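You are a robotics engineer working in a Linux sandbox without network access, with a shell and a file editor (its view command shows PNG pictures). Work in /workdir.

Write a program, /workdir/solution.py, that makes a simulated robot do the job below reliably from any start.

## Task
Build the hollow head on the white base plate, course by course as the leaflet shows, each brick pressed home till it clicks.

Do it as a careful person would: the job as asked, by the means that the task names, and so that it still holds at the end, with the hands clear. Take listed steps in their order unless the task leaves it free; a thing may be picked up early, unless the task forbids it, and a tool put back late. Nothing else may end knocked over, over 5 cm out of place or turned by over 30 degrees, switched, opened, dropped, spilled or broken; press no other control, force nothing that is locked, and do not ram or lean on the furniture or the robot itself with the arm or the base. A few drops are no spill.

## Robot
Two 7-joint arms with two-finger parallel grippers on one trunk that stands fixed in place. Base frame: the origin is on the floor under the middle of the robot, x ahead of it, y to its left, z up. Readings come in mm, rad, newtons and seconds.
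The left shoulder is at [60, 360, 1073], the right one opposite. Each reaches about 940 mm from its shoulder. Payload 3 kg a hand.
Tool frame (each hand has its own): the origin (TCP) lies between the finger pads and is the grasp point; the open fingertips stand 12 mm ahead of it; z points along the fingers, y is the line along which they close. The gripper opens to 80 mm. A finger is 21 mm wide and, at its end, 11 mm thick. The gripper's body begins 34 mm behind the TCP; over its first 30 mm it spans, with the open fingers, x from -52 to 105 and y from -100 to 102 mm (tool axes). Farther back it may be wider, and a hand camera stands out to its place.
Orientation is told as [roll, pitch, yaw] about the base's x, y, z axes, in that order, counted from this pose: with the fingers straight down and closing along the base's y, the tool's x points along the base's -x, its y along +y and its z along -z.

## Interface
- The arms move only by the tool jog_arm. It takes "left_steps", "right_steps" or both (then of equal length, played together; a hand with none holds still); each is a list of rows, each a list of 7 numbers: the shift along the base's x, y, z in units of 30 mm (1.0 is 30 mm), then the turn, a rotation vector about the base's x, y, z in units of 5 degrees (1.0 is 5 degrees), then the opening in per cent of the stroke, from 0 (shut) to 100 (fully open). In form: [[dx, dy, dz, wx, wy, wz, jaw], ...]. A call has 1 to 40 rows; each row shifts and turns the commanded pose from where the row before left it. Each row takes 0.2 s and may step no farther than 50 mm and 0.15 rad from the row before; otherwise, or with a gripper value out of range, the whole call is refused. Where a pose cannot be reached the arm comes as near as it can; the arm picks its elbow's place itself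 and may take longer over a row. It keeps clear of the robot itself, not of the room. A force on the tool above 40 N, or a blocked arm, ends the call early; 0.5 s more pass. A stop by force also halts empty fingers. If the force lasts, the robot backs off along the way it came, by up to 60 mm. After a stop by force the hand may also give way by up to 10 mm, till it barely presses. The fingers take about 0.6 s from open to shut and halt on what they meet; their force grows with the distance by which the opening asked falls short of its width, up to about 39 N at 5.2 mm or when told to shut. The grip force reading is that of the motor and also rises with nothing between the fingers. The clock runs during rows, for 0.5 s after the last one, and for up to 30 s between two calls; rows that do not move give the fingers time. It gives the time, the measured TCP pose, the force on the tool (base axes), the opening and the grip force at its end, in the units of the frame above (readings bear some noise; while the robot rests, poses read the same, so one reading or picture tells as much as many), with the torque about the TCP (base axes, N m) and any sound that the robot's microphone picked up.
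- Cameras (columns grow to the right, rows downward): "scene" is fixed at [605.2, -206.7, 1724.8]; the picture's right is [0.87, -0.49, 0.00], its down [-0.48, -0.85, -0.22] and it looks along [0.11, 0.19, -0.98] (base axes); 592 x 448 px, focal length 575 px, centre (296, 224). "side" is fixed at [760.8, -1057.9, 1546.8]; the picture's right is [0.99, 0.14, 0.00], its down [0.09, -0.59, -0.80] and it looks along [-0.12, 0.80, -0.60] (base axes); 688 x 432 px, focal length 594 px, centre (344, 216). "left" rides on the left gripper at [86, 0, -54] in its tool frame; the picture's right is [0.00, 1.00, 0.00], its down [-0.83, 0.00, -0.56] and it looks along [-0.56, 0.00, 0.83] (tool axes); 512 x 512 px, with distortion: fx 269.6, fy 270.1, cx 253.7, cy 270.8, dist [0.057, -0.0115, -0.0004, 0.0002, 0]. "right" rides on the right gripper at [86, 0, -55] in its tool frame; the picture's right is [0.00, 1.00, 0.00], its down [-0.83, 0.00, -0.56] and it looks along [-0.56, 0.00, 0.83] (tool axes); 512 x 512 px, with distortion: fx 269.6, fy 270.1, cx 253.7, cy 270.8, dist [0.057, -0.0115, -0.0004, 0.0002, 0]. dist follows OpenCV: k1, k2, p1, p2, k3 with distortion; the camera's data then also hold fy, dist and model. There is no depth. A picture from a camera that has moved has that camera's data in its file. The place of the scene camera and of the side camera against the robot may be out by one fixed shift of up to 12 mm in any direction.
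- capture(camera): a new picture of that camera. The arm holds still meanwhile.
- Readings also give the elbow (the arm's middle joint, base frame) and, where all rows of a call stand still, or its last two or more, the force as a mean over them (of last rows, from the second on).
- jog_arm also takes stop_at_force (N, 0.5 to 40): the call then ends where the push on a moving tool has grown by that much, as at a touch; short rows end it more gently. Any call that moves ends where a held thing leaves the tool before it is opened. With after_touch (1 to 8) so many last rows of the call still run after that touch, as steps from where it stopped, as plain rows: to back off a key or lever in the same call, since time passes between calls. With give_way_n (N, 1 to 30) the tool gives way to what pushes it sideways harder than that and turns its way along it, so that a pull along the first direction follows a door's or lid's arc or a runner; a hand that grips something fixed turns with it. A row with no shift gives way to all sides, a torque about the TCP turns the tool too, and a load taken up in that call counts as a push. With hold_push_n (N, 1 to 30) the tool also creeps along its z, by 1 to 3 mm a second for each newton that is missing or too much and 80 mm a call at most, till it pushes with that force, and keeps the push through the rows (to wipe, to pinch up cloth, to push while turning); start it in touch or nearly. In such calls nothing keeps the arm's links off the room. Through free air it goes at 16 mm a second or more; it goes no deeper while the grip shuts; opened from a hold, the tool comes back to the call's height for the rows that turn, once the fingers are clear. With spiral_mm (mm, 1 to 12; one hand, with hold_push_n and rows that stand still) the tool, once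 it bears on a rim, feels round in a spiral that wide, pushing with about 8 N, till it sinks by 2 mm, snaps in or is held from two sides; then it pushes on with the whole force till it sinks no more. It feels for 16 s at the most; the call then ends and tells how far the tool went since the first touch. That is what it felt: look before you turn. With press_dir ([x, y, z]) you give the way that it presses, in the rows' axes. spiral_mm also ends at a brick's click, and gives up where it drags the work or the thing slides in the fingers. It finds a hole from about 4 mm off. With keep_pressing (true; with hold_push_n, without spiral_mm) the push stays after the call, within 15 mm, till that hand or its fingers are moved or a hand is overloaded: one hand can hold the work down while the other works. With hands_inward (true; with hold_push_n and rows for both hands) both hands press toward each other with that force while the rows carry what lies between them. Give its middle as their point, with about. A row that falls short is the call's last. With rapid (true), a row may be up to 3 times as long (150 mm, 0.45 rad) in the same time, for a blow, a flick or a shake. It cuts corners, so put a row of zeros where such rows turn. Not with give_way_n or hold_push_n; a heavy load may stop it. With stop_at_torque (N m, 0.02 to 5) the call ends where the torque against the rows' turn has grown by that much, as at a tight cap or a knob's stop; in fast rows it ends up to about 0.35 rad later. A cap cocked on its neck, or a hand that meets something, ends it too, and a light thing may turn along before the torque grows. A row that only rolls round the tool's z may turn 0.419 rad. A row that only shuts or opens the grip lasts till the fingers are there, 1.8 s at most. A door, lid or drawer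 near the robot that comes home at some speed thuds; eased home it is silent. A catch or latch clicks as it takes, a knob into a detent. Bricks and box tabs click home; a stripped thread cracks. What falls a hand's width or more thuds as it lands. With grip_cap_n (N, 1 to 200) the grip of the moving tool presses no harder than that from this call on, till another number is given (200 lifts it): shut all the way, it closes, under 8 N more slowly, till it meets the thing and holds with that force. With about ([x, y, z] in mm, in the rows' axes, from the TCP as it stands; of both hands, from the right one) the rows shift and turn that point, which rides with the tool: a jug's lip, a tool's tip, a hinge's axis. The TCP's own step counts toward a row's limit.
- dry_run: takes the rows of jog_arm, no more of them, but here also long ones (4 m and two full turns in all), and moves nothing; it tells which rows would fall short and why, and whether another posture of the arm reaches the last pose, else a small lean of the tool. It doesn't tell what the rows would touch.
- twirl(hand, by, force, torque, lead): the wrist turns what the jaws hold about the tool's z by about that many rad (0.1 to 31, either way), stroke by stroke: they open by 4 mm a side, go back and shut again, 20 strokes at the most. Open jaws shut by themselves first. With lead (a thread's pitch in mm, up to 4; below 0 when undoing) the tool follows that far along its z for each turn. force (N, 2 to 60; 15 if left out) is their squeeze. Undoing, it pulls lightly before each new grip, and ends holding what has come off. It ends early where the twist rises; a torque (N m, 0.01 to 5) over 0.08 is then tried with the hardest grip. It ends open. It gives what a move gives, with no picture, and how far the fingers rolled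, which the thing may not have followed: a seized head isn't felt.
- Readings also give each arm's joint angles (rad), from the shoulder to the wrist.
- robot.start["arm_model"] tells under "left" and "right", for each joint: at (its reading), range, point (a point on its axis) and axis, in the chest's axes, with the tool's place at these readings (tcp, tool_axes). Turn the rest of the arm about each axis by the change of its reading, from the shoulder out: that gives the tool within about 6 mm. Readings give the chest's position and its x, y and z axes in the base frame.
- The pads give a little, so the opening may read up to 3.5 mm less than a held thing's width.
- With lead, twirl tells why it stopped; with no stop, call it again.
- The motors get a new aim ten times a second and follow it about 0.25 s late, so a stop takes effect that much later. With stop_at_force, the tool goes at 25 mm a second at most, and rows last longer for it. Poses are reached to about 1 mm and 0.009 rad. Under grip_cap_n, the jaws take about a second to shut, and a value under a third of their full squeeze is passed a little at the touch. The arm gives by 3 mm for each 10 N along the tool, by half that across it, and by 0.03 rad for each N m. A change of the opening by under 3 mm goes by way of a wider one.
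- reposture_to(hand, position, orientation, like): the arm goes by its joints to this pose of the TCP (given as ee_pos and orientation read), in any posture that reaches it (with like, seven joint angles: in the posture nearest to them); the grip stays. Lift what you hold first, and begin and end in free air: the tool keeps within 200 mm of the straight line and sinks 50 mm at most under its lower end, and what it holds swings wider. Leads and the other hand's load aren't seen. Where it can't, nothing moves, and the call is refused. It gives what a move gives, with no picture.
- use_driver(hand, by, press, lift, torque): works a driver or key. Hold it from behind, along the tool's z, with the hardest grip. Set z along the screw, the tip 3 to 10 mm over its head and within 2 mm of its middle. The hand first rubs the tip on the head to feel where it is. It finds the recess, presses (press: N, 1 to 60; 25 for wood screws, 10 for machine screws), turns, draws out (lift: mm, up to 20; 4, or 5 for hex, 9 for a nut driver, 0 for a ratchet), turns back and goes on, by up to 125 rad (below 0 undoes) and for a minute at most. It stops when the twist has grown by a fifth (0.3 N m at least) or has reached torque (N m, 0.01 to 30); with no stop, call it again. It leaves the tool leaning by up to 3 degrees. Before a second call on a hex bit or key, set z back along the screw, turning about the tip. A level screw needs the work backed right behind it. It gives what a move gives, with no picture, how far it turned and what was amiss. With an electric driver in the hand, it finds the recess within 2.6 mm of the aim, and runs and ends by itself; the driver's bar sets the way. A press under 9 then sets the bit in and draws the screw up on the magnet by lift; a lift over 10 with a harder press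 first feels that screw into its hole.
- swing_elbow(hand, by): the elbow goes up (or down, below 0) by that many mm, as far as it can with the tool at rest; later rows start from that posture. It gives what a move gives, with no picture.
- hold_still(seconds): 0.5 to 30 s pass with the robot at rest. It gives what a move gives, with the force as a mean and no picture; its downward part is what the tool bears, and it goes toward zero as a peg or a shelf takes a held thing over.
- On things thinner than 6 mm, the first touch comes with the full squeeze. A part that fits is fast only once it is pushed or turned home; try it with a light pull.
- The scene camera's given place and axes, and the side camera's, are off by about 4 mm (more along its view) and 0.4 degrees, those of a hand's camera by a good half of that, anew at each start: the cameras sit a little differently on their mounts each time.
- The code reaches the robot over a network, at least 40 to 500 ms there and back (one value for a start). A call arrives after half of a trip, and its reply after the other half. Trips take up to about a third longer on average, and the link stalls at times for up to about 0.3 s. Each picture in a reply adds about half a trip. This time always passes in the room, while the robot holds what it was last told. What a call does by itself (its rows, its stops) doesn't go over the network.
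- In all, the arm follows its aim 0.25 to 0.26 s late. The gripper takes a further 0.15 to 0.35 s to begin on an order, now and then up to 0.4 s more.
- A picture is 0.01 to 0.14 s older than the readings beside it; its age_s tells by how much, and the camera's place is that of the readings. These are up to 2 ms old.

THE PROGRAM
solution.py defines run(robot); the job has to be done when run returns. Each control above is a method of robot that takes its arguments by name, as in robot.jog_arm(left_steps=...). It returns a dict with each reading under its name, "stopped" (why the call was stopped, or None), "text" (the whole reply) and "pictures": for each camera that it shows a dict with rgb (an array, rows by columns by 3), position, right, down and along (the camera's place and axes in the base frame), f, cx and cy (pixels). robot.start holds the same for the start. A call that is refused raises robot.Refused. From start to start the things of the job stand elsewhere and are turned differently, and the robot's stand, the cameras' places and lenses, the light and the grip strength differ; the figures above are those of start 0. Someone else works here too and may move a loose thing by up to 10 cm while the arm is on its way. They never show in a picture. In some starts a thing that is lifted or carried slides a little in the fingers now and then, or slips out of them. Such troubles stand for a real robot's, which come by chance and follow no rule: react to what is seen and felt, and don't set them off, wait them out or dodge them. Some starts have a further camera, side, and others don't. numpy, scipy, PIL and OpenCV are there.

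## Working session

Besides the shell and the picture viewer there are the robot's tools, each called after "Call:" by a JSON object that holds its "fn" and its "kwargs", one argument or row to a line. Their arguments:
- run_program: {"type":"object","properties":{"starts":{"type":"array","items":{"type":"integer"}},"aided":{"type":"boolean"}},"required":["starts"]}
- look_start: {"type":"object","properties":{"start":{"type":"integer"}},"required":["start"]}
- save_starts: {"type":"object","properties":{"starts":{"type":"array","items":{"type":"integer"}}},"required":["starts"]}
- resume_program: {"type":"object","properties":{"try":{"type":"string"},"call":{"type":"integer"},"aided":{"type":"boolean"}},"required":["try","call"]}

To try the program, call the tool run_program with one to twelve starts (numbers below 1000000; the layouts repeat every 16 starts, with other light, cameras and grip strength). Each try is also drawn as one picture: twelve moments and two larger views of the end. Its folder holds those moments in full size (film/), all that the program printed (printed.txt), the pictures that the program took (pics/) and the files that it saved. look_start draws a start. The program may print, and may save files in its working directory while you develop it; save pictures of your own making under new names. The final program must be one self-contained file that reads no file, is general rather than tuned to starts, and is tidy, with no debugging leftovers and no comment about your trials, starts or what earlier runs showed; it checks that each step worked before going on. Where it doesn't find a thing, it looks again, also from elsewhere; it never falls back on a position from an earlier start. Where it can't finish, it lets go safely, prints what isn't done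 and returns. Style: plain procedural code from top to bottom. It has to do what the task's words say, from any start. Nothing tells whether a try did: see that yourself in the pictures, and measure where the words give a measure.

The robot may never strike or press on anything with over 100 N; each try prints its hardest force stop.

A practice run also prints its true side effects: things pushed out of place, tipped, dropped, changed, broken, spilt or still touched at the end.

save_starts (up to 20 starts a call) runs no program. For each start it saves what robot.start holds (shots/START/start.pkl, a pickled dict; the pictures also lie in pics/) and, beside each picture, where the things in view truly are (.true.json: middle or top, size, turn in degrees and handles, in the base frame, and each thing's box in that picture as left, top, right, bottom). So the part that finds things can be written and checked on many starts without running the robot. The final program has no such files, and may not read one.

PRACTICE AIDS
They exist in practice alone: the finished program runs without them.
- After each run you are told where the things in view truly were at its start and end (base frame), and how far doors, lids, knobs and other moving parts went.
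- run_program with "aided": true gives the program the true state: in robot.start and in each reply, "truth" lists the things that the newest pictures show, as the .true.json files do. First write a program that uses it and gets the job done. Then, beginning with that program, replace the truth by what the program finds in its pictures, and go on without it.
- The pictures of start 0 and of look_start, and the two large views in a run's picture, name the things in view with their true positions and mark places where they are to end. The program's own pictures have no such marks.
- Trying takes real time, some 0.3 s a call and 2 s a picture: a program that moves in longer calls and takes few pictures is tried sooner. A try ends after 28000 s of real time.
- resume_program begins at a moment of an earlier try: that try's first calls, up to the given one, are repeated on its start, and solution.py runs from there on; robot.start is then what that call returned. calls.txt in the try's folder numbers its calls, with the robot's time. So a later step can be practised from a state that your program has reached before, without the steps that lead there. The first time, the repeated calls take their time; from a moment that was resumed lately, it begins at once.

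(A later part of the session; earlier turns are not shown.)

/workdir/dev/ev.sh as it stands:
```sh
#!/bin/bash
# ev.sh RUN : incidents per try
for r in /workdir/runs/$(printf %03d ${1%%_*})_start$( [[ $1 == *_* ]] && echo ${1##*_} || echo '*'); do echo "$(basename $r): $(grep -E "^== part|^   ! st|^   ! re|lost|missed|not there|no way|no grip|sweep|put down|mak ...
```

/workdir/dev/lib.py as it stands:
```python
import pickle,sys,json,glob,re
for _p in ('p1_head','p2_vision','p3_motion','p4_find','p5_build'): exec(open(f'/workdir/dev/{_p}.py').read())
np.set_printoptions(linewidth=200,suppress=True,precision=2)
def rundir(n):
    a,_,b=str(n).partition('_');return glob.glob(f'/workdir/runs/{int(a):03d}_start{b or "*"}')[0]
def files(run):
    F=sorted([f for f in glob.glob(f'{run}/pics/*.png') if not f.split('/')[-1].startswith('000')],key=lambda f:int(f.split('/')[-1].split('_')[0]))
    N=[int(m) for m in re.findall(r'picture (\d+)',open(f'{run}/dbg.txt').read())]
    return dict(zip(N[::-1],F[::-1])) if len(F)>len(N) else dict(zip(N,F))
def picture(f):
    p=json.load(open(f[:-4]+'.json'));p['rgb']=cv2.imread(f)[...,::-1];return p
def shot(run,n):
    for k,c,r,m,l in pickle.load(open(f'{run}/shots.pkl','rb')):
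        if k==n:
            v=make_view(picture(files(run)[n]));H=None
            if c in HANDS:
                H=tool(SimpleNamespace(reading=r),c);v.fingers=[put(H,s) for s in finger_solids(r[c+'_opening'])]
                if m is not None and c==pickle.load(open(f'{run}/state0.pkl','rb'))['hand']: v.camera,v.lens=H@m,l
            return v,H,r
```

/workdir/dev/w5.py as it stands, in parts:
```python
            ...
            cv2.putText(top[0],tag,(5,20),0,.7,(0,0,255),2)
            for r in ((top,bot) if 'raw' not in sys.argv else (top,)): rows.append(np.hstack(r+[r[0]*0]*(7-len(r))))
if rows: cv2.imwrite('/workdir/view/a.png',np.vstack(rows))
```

Call:
{"fn": "run_program", "kwargs": {
  "starts": [100,101,102,103,106,108,113,114],
  "aided": true
}}

```text
start 100: the program ran to its end; ended at 1254 s after 721 calls; force stops 0; side effects: none; picture: runs/030_start100/film.png
truly, at the start (base frame, mm): white base plate middle [512.0, 103.0, 742.0], turned 30.0 degrees; black two-by-four brick middle [670.0, -91.0, 746.0], turned -62.0 degrees; yellow two-by-four brick middle [489.0, 255.0, 746.0], turned -35.0 degrees; black two-by-four brick middle [641.0, -157.0, 746.0], turned 3.0 degrees; black two-by-four brick middle [744.0, -102.0, 746.0], turned -171.0 degrees; black two-by-six brick middle [570.0, 269.0, 746.0], turned 164.0 degrees; black two-by-six brick middle [524.0, -34.0, 746.0], turned -30.0 degrees; black two-by-six brick middle [538.0, 386.0, 746.0], turned 117.0 degrees; black two-by-six brick middle [597.0, -59.0, 746.0], turned 147.0 degrees; black two-by-four brick middle [696.0, 15.0, 746.0], turned 121.0 degrees; black two-by-four brick middle [542.0, 211.0, 746.0], turned -75.0 degrees; black two-by-four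 brick middle [405.0, 310.0, 746.0], turned 43.0 degrees; yellow two-by-two brick middle [423.0, 136.0, 746.0], turned -19.0 degrees; black two-by-two brick middle [341.0, 193.0, 746.0], turned -32.0 degrees; yellow two-by-two brick middle [660.0, 88.0, 746.0], turned 138.0 degrees; black two-by-four brick middle [403.0, 201.0, 746.0], turned -49.0 degrees
truly, at the end (base frame, mm): white base plate middle [523.0, 99.0, 742.0], turned 31.0 degrees; black two-by-four brick middle [571.0, 6.0, 755.0], turned -154.0 degrees; yellow two-by-four brick middle [535.0, 78.0, 749.0], turned 31.0 degrees; black two-by-four brick middle [641.0, -157.0, 746.0], turned 3.0 degrees; black two-by-four brick middle [744.0, -102.0, 746.0], turned -171.0 degrees; black two-by-six brick middle [517.0, 123.0, 758.0], turned -149.0 degrees; black two-by-six brick middle [528.0, 74.0, 758.0], turned 31.0 degrees; black two-by-six brick middle [547.0, 104.0, 758.0], turned 121.0 degrees; black two-by-six brick middle [498.0, 93.0, 758.0], turned 121.0 degrees; black two-by-four brick middle [543.0, 111.0, 749.0], turned 121.0 degrees; black two-by-four brick middle [510.0, 119.0, 749.0], turned 31.0 degrees; black two-by-four brick middle [571.0, 6.0, 746.0], turned -154.0 degrees; yellow two-by-two brick middle [423.0, 136.0, 746.0], turned -19.0 degrees; black two-by-two brick middle [341.0, 193.0, 746.0], turned -32.0 degrees; yellow two-by-two brick middle [660.0, 88.0, 746.0], turned 138.0 degrees; black two-by-four brick middle [502.0, 86.0, 749.0], turned -59.0 degrees
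Stopped: a black 2 x 4 brick would not click.
8 of 18 bricks are pressed home.

start 101: the program ran to its end; ended at 1368 s after 644 calls; force stops 0; side effects: brickhead on the floor; brickhead on the floor; picture: runs/030_start101/film.png
truly, at the start (base frame, mm): white base plate middle [524.0, -45.0, 742.0], turned -48.0 degrees; black two-by-four brick middle [742.0, -257.0, 746.0], turned 51.0 degrees; yellow two-by-four brick middle [420.0, 256.0, 746.0], turned -55.0 degrees; black two-by-four brick middle [663.0, -230.0, 746.0], turned -158.0 degrees; black two-by-four brick middle [816.0, -109.0, 746.0], turned -113.0 degrees; black two-by-six brick middle [553.0, 118.0, 746.0], turned 109.0 degrees; black two-by-six brick middle [690.0, -138.0, 746.0], turned -22.0 degrees; black two-by-six brick middle [511.0, 194.0, 746.0], turned -54.0 degrees; black two-by-six brick middle [589.0, -154.0, 746.0], turned 23.0 degrees; black two-by-four brick middle [766.0, -45.0, 746.0], turned -139.0 degrees; black two-by-four brick middle [577.0, 47.0, 746.0], turned -4.0 degrees; black two-by-four brick middle [469.0, 128.0, 746.0], turned -62.0 degrees; yellow two-by-two brick middle [436.0, 81.0, 746.0], turned 148.0 degrees; black two-by-two brick middle [390.0, 103.0, 746.0], turned -158.0 degrees; yellow two-by-two brick middle [640.0, -171.0, 746.0], turned -23.0 degrees; black two-by-four brick middle [363.0, 56.0, 746.0], turned -132.0 degrees
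truly, at the end (base frame, mm): white base plate middle [528.0, -43.0, 742.0], turned -49.0 degrees; black two-by-four brick middle [742.0, -257.0, 746.0], turned 51.0 degrees; yellow two-by-four brick middle [510.0, -58.0, 749.0], turned 131.0 degrees; black two-by-four brick middle [663.0, -230.0, 746.0], turned -158.0 degrees; black two-by-four brick middle [816.0, -109.0, 746.0], turned -113.0 degrees; black two-by-six brick middle [551.0, -33.0, 758.0], turned -49.0 degrees; black two-by-six brick middle [443.0, -113.0, 16.0], turned -143.0 degrees; black two-by-six brick middle [505.0, -52.0, 758.0], turned -49.0 degrees; black two-by-four brick middle [766.0, -45.0, 746.0], turned -139.0 degrees; black two-by-four brick middle [546.0, -27.0, 749.0], turned -49.0 degrees; black two-by-four brick middle [512.0, -24.0, 749.0], turned -139.0 degrees; yellow two-by-two brick middle [436.0, 81.0, 746.0], turned 148.0 degrees; black two-by-two brick middle [390.0, 103.0, 746.0], turned -158.0 degrees; yellow two-by-two brick middle [640.0, -171.0, 746.0], turned -23.0 degrees; black two-by-four brick middle [544.0, -61.0, 749.0], turned -139.0 degrees; black two-by-four brick middle [308.0, 105.0, 746.0], turned 17.0 degrees
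Stopped: dev: too many calls for one part.
While clearing away: row 1 steps farther than a row can; nothing moved.
6 of 18 bricks are pressed home.

start 102: the program ran to its end; ended at 1448 s after 775 calls; force stops 0; side effects: none; picture: runs/030_start102/film.png
truly, at the start (base frame, mm): white base plate middle [552.0, -12.0, 742.0], turned 1.0 degrees; black two-by-four brick middle [647.0, -246.0, 746.0], turned 56.0 degrees; yellow two-by-four brick middle [385.0, 182.0, 746.0], turned 166.0 degrees; black two-by-four brick middle [745.0, -191.0, 746.0], turned -1.0 degrees; black two-by-four brick middle [837.0, -224.0, 746.0], turned -129.0 degrees; black two-by-six brick middle [511.0, 155.0, 746.0], turned -119.0 degrees; black two-by-six brick middle [619.0, -182.0, 746.0], turned -47.0 degrees; black two-by-six brick middle [445.0, 158.0, 746.0], turned 33.0 degrees; black two-by-six brick middle [517.0, -171.0, 746.0], turned -44.0 degrees; black two-by-four brick middle [665.0, -121.0, 746.0], turned 16.0 degrees; black two-by-four brick middle [403.0, 3.0, 746.0], turned 112.0 degrees; black two-by-four brick middle [424.0, -62.0, 746.0], turned -20.0 degrees; yellow two-by-two brick middle [372.0, -29.0, 746.0], turned -41.0 degrees; black two-by-two brick middle [316.0, 36.0, 746.0], turned 154.0 degrees; yellow two-by-two brick middle [664.0, -50.0, 746.0], turned -11.0 degrees; black two-by-four brick middle [380.0, 68.0, 746.0], turned -49.0 degrees
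truly, at the end (base frame, mm): white base plate middle [546.0, -13.0, 742.0], turned 0.0 degrees; black two-by-four brick middle [522.0, -13.0, 768.0], turned 90.0 degrees; yellow two-by-four brick middle [546.0, -37.0, 749.0], turned -180.0 degrees; black two-by-four brick middle [570.0, -13.0, 768.0], turned 90.0 degrees; black two-by-four brick middle [546.0, -37.0, 778.0], turned -180.0 degrees; black two-by-six brick middle [554.0, 11.0, 758.0], turned -180.0 degrees; black two-by-six brick middle [522.0, -5.0, 758.0], turned 90.0 degrees; black two-by-six brick middle [570.0, -21.0, 758.0], turned 90.0 degrees; black two-by-six brick middle [538.0, -37.0, 758.0], turned 0.0 degrees; black two-by-four brick middle [570.0, -13.0, 749.0], turned 90.0 degrees; black two-by-four brick middle [522.0, -13.0, 749.0], turned 90.0 degrees; yellow two-by-two brick middle [562.0, -37.0, 768.0], turned 90.0 degrees; black two-by-two brick middle [546.0, -37.0, 768.0], turned 90.0 degrees; yellow two-by-two brick middle [530.0, -37.0, 768.0], turned -180.0 degrees; black two-by-four brick middle [546.0, 11.0, 768.0], turned -180.0 degrees; black two-by-four brick middle [549.0, -10.0, 760.0], turned 90.0 degrees
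Stopped: no black 2 x 4 brick could be taken.
15 of 18 bricks are pressed home.

start 103: the program ran to its end; ended at 1309 s after 848 calls; force stops 1, the hardest at 40 N; side effects: none; picture: runs/030_start103/film.png
truly, at the start (base frame, mm): white base plate middle [552.0, 0.0, 742.0], turned 139.0 degrees; black two-by-four brick middle [686.0, -207.0, 746.0], turned 136.0 degrees; yellow two-by-four brick middle [462.0, 208.0, 746.0], turned 55.0 degrees; black two-by-four brick middle [738.0, -192.0, 746.0], turned -117.0 degrees; black two-by-four brick middle [620.0, -80.0, 746.0], turned 55.0 degrees; black two-by-six brick middle [556.0, 173.0, 746.0], turned -7.0 degrees; black two-by-six brick middle [690.0, 33.0, 746.0], turned -45.0 degrees; black two-by-six brick middle [514.0, 278.0, 746.0], turned 166.0 degrees; black two-by-six brick middle [513.0, -91.0, 746.0], turned 85.0 degrees; black two-by-four brick middle [706.0, -134.0, 746.0], turned 132.0 degrees; black two-by-four brick middle [452.0, 116.0, 746.0], turned -127.0 degrees; black two-by-four brick middle [591.0, 213.0, 746.0], turned -32.0 degrees; yellow two-by-two brick middle [510.0, 102.0, 746.0], turned -66.0 degrees; black two-by-two brick middle [308.0, 159.0, 746.0], turned -70.0 degrees; yellow two-by-two brick middle [708.0, -70.0, 746.0], turned -121.0 degrees; black two-by-four brick middle [380.0, 218.0, 746.0], turned -33.0 degrees
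truly, at the end (base frame, mm): white base plate middle [536.0, 30.0, 742.0], turned 127.0 degrees; black two-by-four brick middle [686.0, -207.0, 746.0], turned 136.0 degrees; yellow two-by-four brick middle [517.0, 16.0, 749.0], turned -53.0 degrees; black two-by-four brick middle [738.0, -192.0, 746.0], turned -117.0 degrees; black two-by-four brick middle [555.0, 45.0, 749.0], turned -53.0 degrees; black two-by-six brick middle [528.0, 54.0, 758.0], turned 37.0 degrees; black two-by-six brick middle [560.0, 39.0, 758.0], turned -53.0 degrees; black two-by-six brick middle [595.0, -65.0, 746.0], turned -150.0 degrees; black two-by-six brick middle [512.0, 22.0, 758.0], turned -53.0 degrees; black two-by-four brick middle [551.0, 11.0, 749.0], turned -143.0 degrees; black two-by-four brick middle [521.0, 49.0, 749.0], turned -143.0 degrees; black two-by-four brick middle [591.0, 213.0, 746.0], turned -32.0 degrees; yellow two-by-two brick middle [510.0, 102.0, 746.0], turned -66.0 degrees; black two-by-two brick middle [308.0, 159.0, 746.0], turned -70.0 degrees; yellow two-by-two brick middle [708.0, -70.0, 746.0], turned -121.0 degrees; black two-by-four brick middle [380.0, 218.0, 746.0], turned -33.0 degrees
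Stopped: dev: too many calls for one part.
7 of 18 bricks are pressed home.

start 106: the program ran to its end; ended at 2636 s after 1453 calls; force stops 0; side effects: brickhead on the floor; brickhead on the floor; picture: runs/030_start106/film.png
truly, at the start (base frame, mm): white base plate middle [591.0, -85.0, 742.0], turned -66.0 degrees; black two-by-four brick middle [785.0, -89.0, 746.0], turned 100.0 degrees; yellow two-by-four brick middle [347.0, 102.0, 746.0], turned -78.0 degrees; black two-by-four brick middle [693.0, -262.0, 746.0], turned -144.0 degrees; black two-by-four brick middle [734.0, -220.0, 746.0], turned -38.0 degrees; black two-by-six brick middle [559.0, 118.0, 746.0], turned -33.0 degrees; black two-by-six brick middle [690.0, -173.0, 746.0], turned -48.0 degrees; black two-by-six brick middle [512.0, 185.0, 746.0], turned 51.0 degrees; black two-by-six brick middle [649.0, -234.0, 746.0], turned 28.0 degrees; black two-by-four brick middle [772.0, -13.0, 746.0], turned 109.0 degrees; black two-by-four brick middle [494.0, 2.0, 746.0], turned 148.0 degrees; black two-by-four brick middle [514.0, 61.0, 746.0], turned -18.0 degrees; yellow two-by-two brick middle [421.0, 4.0, 746.0], turned 13.0 degrees; black two-by-two brick middle [438.0, 195.0, 746.0], turned -135.0 degrees; yellow two-by-two brick middle [727.0, -144.0, 746.0], turned -127.0 degrees; black two-by-four brick middle [463.0, 129.0, 746.0], turned -32.0 degrees
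truly, at the end (base frame, mm): white base plate middle [593.0, -84.0, 742.0], turned -66.0 degrees; black two-by-four brick middle [603.0, -106.0, 749.0], turned 24.0 degrees; yellow two-by-four brick middle [572.0, -93.0, 749.0], turned -66.0 degrees; black two-by-four brick middle [488.0, -155.0, 6.0], turned -176.0 degrees; black two-by-four brick middle [615.0, -74.0, 768.0], turned 114.0 degrees; black two-by-six brick middle [591.0, -58.0, 758.0], turned 24.0 degrees; black two-by-six brick middle [568.0, -86.0, 758.0], turned 114.0 degrees; black two-by-six brick middle [596.0, -109.0, 758.0], turned 24.0 degrees; black two-by-six brick middle [619.0, -81.0, 758.0], turned 114.0 degrees; black two-by-four brick middle [603.0, -105.0, 768.0], turned 24.0 degrees; black two-by-four brick middle [615.0, -74.0, 749.0], turned -66.0 degrees; black two-by-four brick middle [584.0, -62.0, 749.0], turned 24.0 degrees; yellow two-by-two brick middle [578.0, -108.0, 768.0], turned 24.0 degrees; black two-by-two brick middle [572.0, -95.0, 772.0], turned -66.0 degrees; yellow two-by-two brick middle [565.0, -79.0, 768.0], turned -156.0 degrees; black two-by-four brick middle [584.0, -62.0, 768.0], turned 24.0 degrees
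Stopped: dev: too many calls for one part.
13 of 18 bricks are pressed home.

start 108: the program ran to its end; ended at 1019 s after 570 calls; force stops 0; side effects: none; picture: runs/030_start108/film.png
truly, at the start (base frame, mm): white base plate middle [599.0, 47.0, 742.0], turned -22.0 degrees; black two-by-four brick middle [675.0, -21.0, 746.0], turned 141.0 degrees; yellow two-by-four brick middle [485.0, 236.0, 746.0], turned 121.0 degrees; black two-by-four brick middle [715.0, -152.0, 746.0], turned -147.0 degrees; black two-by-four brick middle [808.0, -82.0, 746.0], turned 116.0 degrees; black two-by-six brick middle [592.0, 346.0, 746.0], turned -99.0 degrees; black two-by-six brick middle [719.0, 5.0, 746.0], turned -165.0 degrees; black two-by-six brick middle [593.0, 425.0, 746.0], turned -36.0 degrees; black two-by-six brick middle [674.0, -115.0, 746.0], turned 139.0 degrees; black two-by-four brick middle [771.0, 56.0, 746.0], turned 103.0 degrees; black two-by-four brick middle [624.0, 215.0, 746.0], turned 0.0 degrees; black two-by-four brick middle [540.0, 294.0, 746.0], turned 110.0 degrees; yellow two-by-two brick middle [476.0, 175.0, 746.0], turned 73.0 degrees; black two-by-two brick middle [450.0, 359.0, 746.0], turned 69.0 degrees; yellow two-by-two brick middle [667.0, 147.0, 746.0], turned -131.0 degrees; black two-by-four brick middle [545.0, 205.0, 746.0], turned -18.0 degrees
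truly, at the end (base frame, mm): 
Stopped: a black 2 x 6 brick would not click.
6 of 18 bricks are pressed home.

start 113: the program ran to its end; ended at 1230 s after 723 calls; force stops 0; side effects: none; picture: runs/030_start113/film.png
truly, at the start (base frame, mm): white base plate middle [624.0, -20.0, 742.0], turned -94.0 degrees; black two-by-four brick middle [633.0, -123.0, 746.0], turned 144.0 degrees; yellow two-by-four brick middle [673.0, 248.0, 746.0], turned 109.0 degrees; black two-by-four brick middle [556.0, -195.0, 746.0], turned -41.0 degrees; black two-by-four brick middle [759.0, -246.0, 746.0], turned 17.0 degrees; black two-by-six brick middle [740.0, 67.0, 746.0], turned 102.0 degrees; black two-by-six brick middle [724.0, -7.0, 746.0], turned -24.0 degrees; black two-by-six brick middle [808.0, 275.0, 746.0], turned -172.0 degrees; black two-by-six brick middle [560.0, -111.0, 746.0], turned 157.0 degrees; black two-by-four brick middle [810.0, -64.0, 746.0], turned 116.0 degrees; black two-by-four brick middle [648.0, 140.0, 746.0], turned -119.0 degrees; black two-by-four brick middle [758.0, 156.0, 746.0], turned -179.0 degrees; yellow two-by-two brick middle [562.0, 151.0, 746.0], turned -134.0 degrees; black two-by-two brick middle [591.0, 269.0, 746.0], turned -89.0 degrees; yellow two-by-two brick middle [690.0, -177.0, 746.0], turned -163.0 degrees; black two-by-four brick middle [579.0, 212.0, 746.0], turned 21.0 degrees
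truly, at the end (base frame, mm): white base plate middle [633.0, -17.0, 742.0], turned -94.0 degrees; black two-by-four brick middle [657.0, -19.0, 749.0], turned -94.0 degrees; yellow two-by-four brick middle [609.0, -16.0, 749.0], turned 86.0 degrees; black two-by-four brick middle [631.0, -41.0, 749.0], turned -4.0 degrees; black two-by-four brick middle [635.0, 7.0, 768.0], turned -4.0 degrees; black two-by-six brick middle [643.0, 6.0, 758.0], turned -4.0 degrees; black two-by-six brick middle [610.0, -8.0, 758.0], turned 86.0 degrees; black two-by-six brick middle [623.0, -41.0, 758.0], turned 176.0 degrees; black two-by-six brick middle [657.0, -27.0, 758.0], turned -94.0 degrees; black two-by-four brick middle [629.0, -40.0, 770.0], turned 176.0 degrees; black two-by-four brick middle [635.0, 7.0, 749.0], turned 176.0 degrees; black two-by-four brick middle [608.0, -128.0, 746.0], turned 170.0 degrees; yellow two-by-two brick middle [562.0, 151.0, 746.0], turned -134.0 degrees; black two-by-two brick middle [591.0, 269.0, 746.0], turned -89.0 degrees; yellow two-by-two brick middle [690.0, -177.0, 746.0], turned -163.0 degrees; black two-by-four brick middle [657.0, -19.0, 768.0], turned 86.0 degrees
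Stopped: a black 2 x 4 brick would not click.
10 of 18 bricks are pressed home.

start 114: the program ran to its end; ended at 1232 s after 732 calls; force stops 0; side effects: none; picture: runs/030_start114/film.png
truly, at the start (base frame, mm): white base plate middle [676.0, 111.0, 742.0], turned -44.0 degrees; black two-by-four brick middle [853.0, -32.0, 746.0], turned 103.0 degrees; yellow two-by-four brick middle [587.0, 403.0, 746.0], turned 112.0 degrees; black two-by-four brick middle [778.0, -110.0, 746.0], turned 27.0 degrees; black two-by-four brick middle [866.0, -205.0, 746.0], turned 31.0 degrees; black two-by-six brick middle [609.0, 307.0, 746.0], turned 60.0 degrees; black two-by-six brick middle [749.0, 13.0, 746.0], turned -137.0 degrees; black two-by-six brick middle [668.0, 351.0, 746.0], turned 160.0 degrees; black two-by-six brick middle [654.0, 16.0, 746.0], turned -48.0 degrees; black two-by-four brick middle [871.0, 79.0, 746.0], turned 14.0 degrees; black two-by-four brick middle [650.0, 213.0, 746.0], turned -139.0 degrees; black two-by-four brick middle [547.0, 259.0, 746.0], turned -71.0 degrees; yellow two-by-two brick middle [459.0, 164.0, 746.0], turned -28.0 degrees; black two-by-two brick middle [403.0, 249.0, 746.0], turned 164.0 degrees; yellow two-by-two brick middle [763.0, -40.0, 746.0], turned 29.0 degrees; black two-by-four brick middle [538.0, 178.0, 746.0], turned 66.0 degrees
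truly, at the end (base frame, mm): white base plate middle [669.0, 111.0, 742.0], turned -44.0 degrees; black two-by-four brick middle [686.0, 94.0, 768.0], turned -134.0 degrees; yellow two-by-four brick middle [652.0, 94.0, 749.0], turned 136.0 degrees; black two-by-four brick middle [652.0, 94.0, 778.0], turned -44.0 degrees; black two-by-four brick middle [686.0, 128.0, 778.0], turned -44.0 degrees; black two-by-six brick middle [657.0, 134.0, 758.0], turned 46.0 degrees; black two-by-six brick middle [691.0, 123.0, 758.0], turned 136.0 degrees; black two-by-six brick middle [681.0, 89.0, 758.0], turned -134.0 degrees; black two-by-six brick middle [646.0, 100.0, 758.0], turned -44.0 degrees; black two-by-four brick middle [652.0, 128.0, 768.0], turned 46.0 degrees; black two-by-four brick middle [686.0, 128.0, 749.0], turned 136.0 degrees; black two-by-four brick middle [686.0, 94.0, 749.0], turned 46.0 degrees; yellow two-by-two brick middle [641.0, 105.0, 768.0], turned 46.0 degrees; black two-by-two brick middle [652.0, 94.0, 768.0], turned 136.0 degrees; yellow two-by-two brick middle [664.0, 83.0, 768.0], turned 135.0 degrees; black two-by-four brick middle [652.0, 128.0, 749.0], turned -134.0 degrees
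18 of 18 bricks are pressed home.
```

```bash
cd /workdir; cat > dev/lg.sh <<'E'
#!/bin/bash
# lg.sh RUN_START from to : the gist of the log between two parts
awk "/== part $2 /,/== part $3 /" /workdir/runs/$(printf %03d ${1%%_*})_start${1##*_}/dbg.txt | grep -vE "^   plate|settled|picture|^    (press|off|eased)|elbow|chest|stops so|detour|   short|now \[|via \[" | sed -E 's/; the commanded.*//; s/\(the readings.*//; s/ +/ /g; s/stopped in row ([0-9]+) \((left|right) hand\): the/row \1/' | cut -c1-${4:-190}
E
chmod +x dev/lg.sh; dev/ev.sh 30 | cut -c1-400; dev/lg.sh 30_100 8 9 | head -60
```

```text
030_start100: [4] lost put [5] lost put [6]   missed 0.0 lost put [7] put lost put [8] lost touch touch put touch touch put touch touch put touch put touch put touch put touch put touch put touch put touch put touch put touch gone gone gone gone touch put gone gone gone gone put put put Stopped: a black 2 x 4 brick would not click. 8 of 18 bricks are pressed home. 
030_start101: [0] U [3] lost put [6] lost   missed 0.0   missed 0.0   missed 0.0   missed 0.0 U U touch touch put touch touch put put put put put put touch put    ! None thud gone gone gone gone   sweep   missed 0.0   missed 0.0   missed 0.0   missed 0.0 U U   missed 0.0 U U   missed 0.0 Stopped: dev: too many calls for one part. While clearing away: row 1 steps farther than a row can; nothing mov
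030_start102: [0] U [1]   missed 0.0 [11] lost put touch [12] lost put [13] gone gone gone gone [14] lost put [15]   sweep   sweep U   sweep Stopped: no black 2 x 4 brick could be taken. 15 of 18 bricks are pressed home. 
030_start103: [0] lost put SLIP lost put SLIP lost [3] lost put [4] lost put [7] put SLIP lost put SLIP lost put F40 put put put put Stopped: dev: too many calls for one part. 7 of 18 bricks are pressed home. 
030_start106: [0] U   regrip put [2] lost put [3] lost put [5] lost put [6] lost put [9] lost   missed 0.1   missed 0.2   missed 0.1   missed 0.1   missed 0.1   missed 0.2 U U   missed 0.0 U U U U   missed 0.1 U U U U U    no way [ 654.9  -282.68 1113.  ] -2.4526280045310784 U    no way [ 654.9  -282.68 1113.  ] -2   missed 0.1 U U U touch touch put touch put touch put put touch put touch put    !
030_start108: [4] lost put [6] gone lost put put put gone put gone put put Stopped: a black 2 x 6 brick would not click. 6 of 18 bricks are pressed home. 
030_start113: [0] put [2] lost put [3] lost put [6] put lost put [7] put lost put [9] lost touch put [10] put lost put touch touch put touch touch put touch touch put touch touch put touch touch put Stopped: a black 2 x 4 brick would not click. 10 of 18 bricks are pressed home. 
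030_start114: [0]   sweep [2]   missed 0.2 [3] lost put [7] lost put [8] lost put [9] put [10] put [12] put [14] put [15] put put touch [17] 18 of 18 bricks are pressed home. 
== part 8 black 4 call 449 t 800.1 loose 10 19:00:47
 seen black 4 [405.36 310.1 ] 42.8 0.23
 gripped left 34.0 14.7 26.7 [ -0.11 0.45 -15.41] 0
 plate [517.68 102.39] 31.3 end 0.2599999999999971
 ! dev drop None
 lost it [504. 124.6 814.6]
 stray 481 black 4 [504. 124.6] views 10 truth [([504.0, 125.0, 770.0], 32.0, 31.0, 0)]
 stray fit [521.47 95.81 750.39] [-2.69 -0.4 31.52] cover 56.505364786384234 gap 0.0026344725769771316
 seen black 4 [670.73 -90.32] 117.8 0.28
 gripped left 34.0 14.8 26.8 [ -0.37 -0.15 -15.01] 0
 plate [517.41 102.46] 31.3 end 0.2599999999999971
 ! row 7 force on the tool changed by as much as was asked
 plate [518.16 102.16] 31.37 end 0.059999999999996945
 ! row 7 force on the tool changed by as much as was asked
 put down at [522.25 226.68 755. ]
 seen black 4 [521.18 225.83] 43.5 0.4
 gripped left 34.0 14.7 26.1 [ 0.5 0.01 -15.71] 0
 plate [519.66 100.73] 31.25 end 0.17999999999999705
 ! row 7 force on the tool changed by as much as was asked
 plate [520.09 100.43] 31.29 end 0.059999999999996945
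 ! row 7 force on the tool changed by as much as was asked
 put down at [521.67 226.14 755.7 ]
 seen black 4 [521.6 224.87] 43.5 0.29
 gripped left 34.0 14.8 26.5 [ -0.2 -0.34 -14.91] 0
 plate [520.94 99.7 ] 31.25 end 0.2599999999999971
 ! row 7 force on the tool changed by as much as was asked
 plate [521.4 99.57] 31.25 end 0.29999999999999716
 ! row 7 force on the tool changed by as much as was asked
 put down at [521.92 226.36 754.9 ]
 ! row 13 force on the tool changed by as much as was asked
 put down at [593.8 22.4 754.9]
 ! row 13 force on the tool changed by as much as was asked
 put down at [557.78 -1.59 754.9 ]
 ! row 12 force on the tool changed by as much as was asked
 put down at [485.93 250.36 754.9 ]
 ! row 13 force on the tool changed by as much as was asked
 put down at [557.94 250.36 754.9 ]
 ! row 13 force on the tool changed by as much as was asked
 put down at [401.88 226.37 754.9 ]
 ! row 12 force on the tool changed by as much as was asked
 put down at [521.96 274.36 754.9 ]
 ! row 12 force on the tool changed by as much as was asked
 put down at [437.93 262.36 754.9 ]
 ! row 12 force on the tool changed by as much as was asked
 put down at [438.21 262.43 754.9 ]
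 ! row 12 force on the tool changed by as much as was asked
 not there
 not there
 not there
 not there
 rough [(array([446.72, 257.19]), np.float64(82.5), np.float64(1.67))]
 ! row 11 force on the tool changed by as much as was asked
 stray 594 black 4 [446.72 257.19] views 10 truth [([438.0, 263.0, 755.0], 32.0, 85.0, 0), ([438.0, 263.0, 746.0], 32.0, 85.0, 0)]
 stray fit [439.31 263.56 747.07] [ 4.97 5.91 -96.52] cover 535.9259522525738 gap 0.004635077507373353
 gripped left 34.99260325786679 15.3 27.2 [ -0.01 0.45 -18.31] 0.0
 put down at [436.89 262.7 758.3 ]
 not there
 not there
 not there
 not there
```

```bash
cd /workdir; dev/lg.sh 30_101 6 7 170 | head -75
```

```text
== part 6 black 6 call 219 t 425.1 loose 12 18:49:54
 seen black 6 [ 689.7 -138.02] 157.5 0.58
 gripped right 34.0 14.5 43.1 [ 8.33 0.39 -15.66] 0
 plate [526.25 -43.86] -48.77 end 0.8599999999999977
 ! dev drop None
 lost it [509.3 -23. 814.5]
 stray 251 black 6 [509.3 -23. ] views 10 truth [([517.0, -17.0, 760.0], 48.0, 41.0, 0)]
 stray fit [ 380.75 -100.59 776.99] [-49.53 -33.42 -55.77] cover 317.46959764709834 gap 16.119243659300537
 missed 0.0
 stray 277 black 6 [ 378.69 -104.06] views 10 truth []
 stray fit [307.77 -80.49 764.77] [-118.41 47.22 44.14] cover 342.6908248074309 gap 0.30924653108706934
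 missed 0.0
 stray 304 black 6 [311.91 -82.36] views 10 truth []
 stray fit [250.03 -77.16 764.92] [ 44.97 -55.36 116.46] cover 443.22966085649006 gap 0.05790956612770515
 missed 0.0
 stray 329 black 6 [245.75 -76.17] views 10 truth []
 stray fit [217.03 -58.01 757.45] [ 16.45 28.36 -36.46] cover 104.43744353365132 gap -0.023266813389568597
 missed 0.0
 unfold [-0.792, -0.169, 2.047, 2.861, 0.653, 0.257, -1.742] [218.4 -59.1 814.9]
 unfold [0.319, -0.086, 0.915, 3.035, 0.428, 0.169, -0.274] [193. -99.5 820.4]
 stray 359 black 6 [216.07 -55.62] views 10 truth []
 stray fit [217.84 -55.85 764.58] [ 4.37 -75.91 14.34] cover 4.968298202578597 gap -0.0131999089016972
 seen black 6 [511.43 193.79] 126.0 0.28
 gripped right 34.0 14.3 42.9 [ 8.42 0.17 -15.29] 0
 plate [526.32 -44.37] -48.59 end 0.4599999999999973
 ! row 9 force on the tool changed by as much as was asked
 plate [526.4 -43.9] -48.66 end -0.020000000000003126
 ! row 9 force on the tool changed by as much as was asked
 put down at [580.75 38.51 755.4 ]
 seen black 6 [586.75 44.27] 42.0 0.28
 gripped right 34.0 14.8 43.3 [ 7.77 -0.05 -15.39] 0
 plate [526.79 -43.51] -48.62 end 0.41999999999999726
 ! row 9 force on the tool changed by as much as was asked
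 plate [527.55 -42.71] -48.58 end 0.2599999999999971
 ! row 9 force on the tool changed by as much as was asked
 put down at [592.88 26.99 755.5 ]
 put down at [545.46 74.36 755.5 ]
 put down at [627.21 0.89 755.5 ]
 put down at [401.89 -10.03 755.5 ]
 put down at [413.11 -81.27 755.5 ]
 put down at [509.87 97.99 755.5 ]
 ! row 12 force on the tool changed by as much as was asked
 put down at [ 436.6 -116.66 755.5 ]
 ! None thud
 not there
 not there
 not there
 not there
 rough []
 sweep
 stray 469 black 6 [ 443.49 -113.01] views 10 truth [([443.0, -113.0, 16.0], 48.0, -143.0, 0)]
 stray fit [ 415.32 -110.01 745.15] [ 1.5 -0.12 128.08] cover 140.50872202333113 gap 0.004524912300212236
 missed 0.0
 stray 497 black 6 [ 415.22 -110.08] views 10 truth [([443.0, -113.0, 16.0], 48.0, -143.0, 0)]
 stray fit [355.59 -82.41 762.2 ] [-15.9 46.57 17.79] cover 215.35664237380433 gap 0.08236813021392209
 missed 0.0
 stray 523 black 6 [352.8 -84.69] views 10 truth []
 stray fit [280.96 -86.47 766.57] [ 31.25 -48.6 95.54] cover 412.70177193017264 gap 3.1216750700667717
 missed 0.0
 stray 548 black 6 [278.18 -83.65] views 10 truth []
 stray fit [248.7 -55.11 748.74] [ 31.1 1.09 -107.59] cover 50.86763808119229 gap -0.0022113257186902047
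 missed 0.0
 unfold [0.688, 0.089, 0.298, 2.85, -0.129, 0.206, -0.143] [245.8 -56.4 814.8]
 unfold [0.419, -0.028, 0.627, 2.997, 0.117, 0.164, -0.063] [223.5 -98. 819.1]
 stray 577 black 6 [251.09 -55.79] views 10 truth []
 stray fit [197.33 -17.85 753.5 ] [ -0.13 -21.93 71.69] cover 159.5856695162613 gap 0.010324523183385281
 missed 0.0
 unfold [0.906, -0.005, 0.288, 2.964, 0.016, 0.182, 0.005] [178.7 -62.7 819.8]
 unfold [0.565, 0.058, 0.7, 2.88, -0.18, 0.223, -1.866] [148.5 -24.7 820.7]
 stray 607 black 6 [197.9 -16.15] views 10 truth []
 stray fit [189.06 -57.13 764.69] [ 24.86 60.71 -123.03] cover 6.736744475383517 gap -0.003295314929118831
 stray 628 black 6 [527.55 -42.71] views 10 truth [([443.0, -113.0, 16.0], 48.0, -143.0, 0)]
 stray fit [ 364.02 -109.35 769.89] [-50.98 -15.68 -53.02] cover 401.8797891549657 gap 4.15133044820518
 missed 0.0
Stopped: dev: too many calls for one part.
```

```bash
cd /workdir; for s in 100 101 102 103 106 108 113 114; do echo "## $s"; grep -E "^  stray|gripped.*0\.0$|gripped.* -?0\.[0-9]{5}|missed" runs/030_start$s/dbg.txt | sed -E 's/ +/ /g; s/views [0-9]+ //; s/(\.[0-9])[0-9]+/\1/g; s/\.0([], )])/\1/g' | awk '/^ stray [0-9]/{if(l)print l; l=substr($0,8,120)} /stray fit/{sub(/ stray fit/,"->"); l=l $0} /missed/{l=l" MISS"} /gripped/{l=l" G"} END{print l}' | head -14; done
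```

```text
## 100
186 black 6 [527.2 74.5] truth [([534, 90, 760], 48, 31, 0)]-> [533.9 89.9 759] [ 1.3 0.1 31.5 ] cover 582.8 gap -0.4 G
248 black 6 [504.8 126.2] truth [([511, 129, 760], 48, -150, 0)]-> [511.3 128.9 759.5] [-3.5 3.3 29.8] cover 267.6 gap -0.1 G MISS
305 black 6 [596.5 -59.1] truth []-> [ 524.6 -124.2 765.2] [-37.3 63.4 17.6] cover -9.4 gap 0.0
339 black 6 [490.4 91.1] truth [([487, 97, 760], 48, 121, 1)]-> [488.2 96.8 760] [-11.9 4.7 123.1] cover 283.7 gap 0.0 G G
417 black 6 [543.2 112.6] truth [([547, 105, 760], 48, 121, 0)]-> [545.9 105.7 759.4] [ 3.5 -2.4 121.7] cover 367.4 gap -0.0 G
481 black 4 [504. 124.6] truth [([504, 125, 770], 32, 31, 0)]-> [521.4 95.8 750.3] [-2.6 -0.4 31.5] cover 56.5 gap 0.0
594 black 4 [446.7 257.1] truth [([438, 263, 755], 32, 85, 0), ([438, 263, 746], 32, 85, 0)]-> [439.3 263.5 747] [ 4.9 5.9 -96.5] cover 535.9 gap 0.0 G
## 101
133 black 4 [542.1 -64.6] truth [([589, -154, 746], 48, 23, 0), ([543, -65, 751], 32, -139, 0)]-> [542.5 -64.2 749.1] [ 0.2 0.1 -140.1] cover 490.5 gap -0.7 G
251 black 6 [509.3 -23. ] truth [([517, -17, 760], 48, 41, 0)]-> [ 380.7 -100.5 776.9] [-49.5 -33.4 -55.7] cover 317.4 gap 16.1 MISS
277 black 6 [ 378.6 -104] truth []-> [307.7 -80.4 764.7] [-118.4 47.2 44.1] cover 342.6 gap 0.3 MISS
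304 black 6 [311.9 -82.3] truth []-> [250 -77.1 764.9] [ 44.9 -55.3 116.4] cover 443.2 gap 0.0 MISS
329 black 6 [245.7 -76.1] truth []-> [217 -58 757.4] [ 16.4 28.3 -36.4] cover 104.4 gap -0.0 MISS
359 black 6 [216 -55.6] truth []-> [217.8 -55.8 764.5] [ 4.3 -75.9 14.3] cover 4.9 gap -0.0
469 black 6 [ 443.4 -113] truth [([443, -113, 16], 48, -143, 0)]-> [ 415.3 -110 745.1] [ 1.5 -0.1 128] cover 140.5 gap 0.0 MISS
497 black 6 [ 415.2 -110] truth [([443, -113, 16], 48, -143, 0)]-> [355.5 -82.4 762.2 ] [-15.9 46.5 17.7] cover 215.3 gap 0.0 MISS
523 black 6 [352.8 -84.6] truth []-> [280.9 -86.4 766.5] [ 31.2 -48.6 95.5] cover 412.7 gap 3.1 MISS
548 black 6 [278.1 -83.6] truth []-> [248.7 -55.1 748.7] [ 31.1 1 -107.5] cover 50.8 gap -0.0 MISS
577 black 6 [251 -55.7] truth []-> [197.3 -17.8 753.5 ] [ -0.1 -21.9 71.6] cover 159.5 gap 0.0 MISS
607 black 6 [197.9 -16.1] truth []-> [189 -57.1 764.6] [ 24.8 60.7 -123] cover 6.7 gap -0.0
628 black 6 [527.5 -42.7] truth [([443, -113, 16], 48, -143, 0)]-> [ 364 -109.3 769.8] [-50.9 -15.6 -53] cover 401.8 gap 4.1 MISS
## 102
 MISS
90 black 4 [423.5 -61.5] truth []-> [ 376.4 -126.2 755.1] [ 28.1 32 -35.6 ] cover 9.7 gap 0.0
419 yellow 2 [535.2 -42.6] truth [([536, -39, 770], 16, 91, 1)]-> [535.4 -38.1 768.9] [ 1.7 -0.1 -1.3] cover 222.1 gap 0.0 G
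482 yellow 2 [566.5 -42.4] truth [([565, -39, 770], 16, 0, 0)]-> [565 -39 769.1] [ 2 1.5 -0.6] cover 224.7 gap -0.0 G
585 black 4 [597.3 -11.5] truth [([523, -13, 768], 32, 90, 0), ([571, -13, 768], 32, 90, 0), ([555, 11, 758], 48, -180, -> [539.4 -13.6 750.9] [ 4.1 -0.7 -91.8] cover 150.8 gap -0.0 G
662 black 4 [ 376.6 -106.3] truth []-> [ 357.8 -128 745.3] [ -3.5 -0.5 -84.6] cover 16.5 gap 0.0
682 black 4 [546.5 -12.4] truth [([549, -10, 760], 32, 90, 62)]-> [544.1 -14.7 750.1 ] [ 0.8 -0.4 90.9] cover 135.7 gap -0.0
725 black 4 [546.1 -14.5 ] truth [([549, -10, 760], 32, 90, 62)]-> [543.5 -14.4 750.6] [ 3.6 0.6 91.7] cover 135.5 gap -0.0
767 black 4 [545.9 -14.3] truth [([549, -10, 760], 32, 90, 62)]-> [544.1 -13.7 751.2] [ 8.6 0.6 89.4] cover 140.2 gap -0.0
## 103
59 yellow 4 [592. -32.7] truth [([591, -32, 750], 32, -41, 1)]-> [592 -32.4 749.7] [ -0.8 -0.6 139.2] cover 532.2 gap -0.0 G
103 yellow 4 [536.6 -18.1] truth [([538, -18, 751], 32, -42, 0)]-> [537.5 -17.8 749.4] [ 0.3 0.3 -44.1] cover 482.1 gap -0.2 G
141 yellow 4 [590.6 -33.3] truth [([619, 75, 746], 32, -41, 0)]-> [ 484.5 -147.2 757.6] [ 46.4 -46.8 62.6] cover -12.2 gap -0.0
258 black 4 [570.1 -18.7] truth [([513, -91, 746], 48, 85, 0), ([571, -18, 750], 32, -131, 0)]-> [571.5 -17.2 748.6 ] [ -0 0 -130.9 ] cover 498.9 gap -1.0 G
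335 black 6 [530.6 -14.6] truth [([527, -12, 760], 48, -42, 0)]-> [527.9 -11.3 759.1] [ 4.4 -0.9 -42.2] cover 596.5 gap -0.3 G G
453 black 6 [502.5 259.3] truth [([506, 234, 746], 48, 151, 180), ([591, 213, 746], 32, -32, 0)]-> [505.9 233.8 744.9] [ -1 0.4 150.7] cover 858.2 gap -0.0 G
479 black 6 [502.7 234.1] truth [([505, 231, 746], 48, 151, 180), ([591, 213, 746], 32, -32, 0)]-> [505.3 231.1 744.9] [ 1.9 0.1 -30] cover 851.8 gap -0.1 G
## 106
184 black 4 [579.3 -62.9] truth [([580, -62, 751], 32, 25, 0)]-> [580.4 -62.3 748.9] [-0.1 -0. 25.6] cover 493.7 gap -1.0 G
251 black 4 [ 602.2 -111.9] truth [([603, -110, 751], 32, 24, 0), ([690, -173, 746], 48, -48, 0)]-> [ 603.4 -109.5 749.3] [ 0.2 0.4 24.8] cover 464.5 gap -0.8 G
343 black 6 [617.1 -77.6] truth [([620, -84, 760], 48, 115, 1)]-> [619.3 -83.9 759.2] [ -1.6 0.2 -65.7] cover 309.7 gap -0.4 G
402 black 6 [617.4 -18.4] truth [([612, 10, 746], 48, 1, 0)]-> [611.7 9.7 744.2] [ 0 -0.4 180.8] cover 710.7 gap -1.0 G
519 black 4 [575.7 -61.6] truth [([575, -61, 770], 32, -156, 0)]-> [ 465.6 -145.4 758.1] [33.8 66.7 37.7] cover 119.1 gap -0.0 MISS
544 black 4 [ 461.1 -145.5] truth []-> [ 418 -117.9 749.8] [-6.7 14.7 -2.2] cover 137.2 gap 0.0 MISS
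570 black 4 [ 416.8 -118.4] truth []-> [363.8 -87.1 755.1] [ 5.7 -42.5 195.6] cover 129.3 gap 0.0 MISS
596 black 4 [360.8 -88.4] truth []-> [290.4 -94.1 763.8] [ 35.3 -41.5 108.5] cover 240.9 gap 6.6 MISS
623 black 4 [286.9 -92.5] truth []-> [255.9 -88.2 750.4] [ 7.3 -17.1 81.6] cover 37.6 gap 0.0 MISS
648 black 4 [255.5 -86.7] truth []-> [210 -46.1 756.6] [ 0.8 62.7 -165.3] cover 44.2 gap 0.0 MISS
678 black 4 [214.2 -45.1 ] truth []-> [139.1 -36.9 759.1] [133.6 -53.7 -66.4] cover 108.5 gap 0.0 MISS
712 black 4 [141.2 -33.1] truth []-> [ 67.5 -48.2 750] [-14 12.2 -9] cover 129.8 gap 0.0 MISS
748 black 4 [ 66.3 -49.2] truth []-> [ 38 -92.1 754.5] [ -22.5 29.2 -175.8] cover 80.9 gap 0.0 MISS
770 black 4 [ 40 -90.1] truth []-> [ 38.5 -37.9 758.2] [ 81.6 58.7 -90.5] cover -186 gap -0.0 G
## 108
160 black 6 [582.3 25.4] truth [([568, 30, 758], 48, 151, 22)]-> [569.2 30.1 756.9] [ 0.7 -19.7 -28.9] cover 579 gap -1.0 G
245 black 6 [574.2 61.1] truth [([559, 76, 751], 48, -126, 180)]-> [559.1 76.1 750.1] [ 1.3 0.3 54.1] cover 794.9 gap -0.1 G
## 113
 G
116 black 4 [667.4 13.5] truth [([740, 67, 746], 48, 102, 0), ([724, -7, 746], 48, -24, 0), ([660, 58, 746], 32, -151, 0-> [660.3 58 744.5] [ -0 -0.2 -151.5] cover 471 gap -0.2 G
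180 black 4 [674.2 -24.9] truth [([679, -25, 749], 32, -6, 11), ([740, 67, 746], 48, 102, 0), ([724, -7, 746], 48, -24, -> [678.9 -25 747.2] [ 0.6 -12.1 -183.2 ] cover 490.9 gap -0.7 G G
312 black 6 [628.1 5.1] truth [([635, 5, 760], 48, -4, 0)]-> [635.2 3.7 759.7] [ 1.6 -4.2 176.9] cover 212.1 gap -0.0 G G
388 black 6 [619.3 -46.2] truth [([612, -46, 760], 48, 175, 0)]-> [612.7 -44.7 759.5] [ 3.2 -4.1 -1.4] cover 270.5 gap -0.0 G
489 black 4 [626.7 7.2] truth [([627, 8, 770], 32, -4, 0)]-> [630.9 -1.6 771.1] [ -0.9 -11 -89.5 ] cover 71.2 gap -0.0
512 black 4 [630.8 -2.6] truth [([626, 8, 770], 32, -4, 0)]-> [626.9 6.5 769.1] [ 6.6 -0.4 175.8] cover 100.3 gap -0.0 G G
587 black 4 [621.5 -47.3] truth [([623, -42, 770], 32, 175, 0)]-> [628.6 -12.2 750] [ -2.4 0.2 176. ] cover 41.5 gap -0.0 G
## 114
 MISS
115 black 4 [537.7 178.3] truth []-> [479.9 113.6 766.9] [31.2 82.5 56.7] cover -61.3 gap -0.0
169 black 4 [693.9 92. ] truth [([749, 13, 746], 48, -137, 0), ([654, 16, 746], 48, -48, 0), ([695, 93, 751], 32, 47, 0)-> [694.7 93.7 749.6 ] [-0.1 -0 47.8] cover 451.2 gap -0.2 G
307 black 6 [692.7 90.5] truth [([687, 85, 760], 48, -134, 1)]-> [687.1 86.1 759.8] [ 7.9 -2.6 46.6] cover 249.2 gap -0.0 G
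370 black 4 [692.2 130.6] truth []-> [692.9 130 769.3] [ -4.8 0.4 -43.5] cover 110.7 gap 0.0 G G G G G G
```

```bash
cd /workdir/dev; sed -i 's/\[:7\]/[::2][:5]/; s/(7-len(r))/(5-len(r))/' w5.py; python3 w5.py 30_100:481 30_101:251 30_113:587 pic true W=80 2>&1 | grep -v "^   plate" | cut -c1-200
```

```text
30_100:481 black 4 built 8 [([504.0, 125.0, 770.0], 31.0, 0)]  stray fit [521.47  95.81 750.39] [-2.69 -0.4  31.52] cover 56.505364786384234 gap 0.0026344725769771316
30_101:251 black 6 built 6 [([517.0, -17.0, 760.0], 41.0, 0)]  stray fit [ 380.75 -100.59  776.99] [-49.53 -33.42 -55.77] cover 317.46959764709834 gap 16.119243659300537
30_113:587 black 4 built 10 [([623.0, -42.0, 770.0], 175.0, 0)]  stray fit [628.67 -12.26 750.07] [ -2.41   0.28 176.  ] cover 41.50108093618689 gap -0.027225332329999574
```

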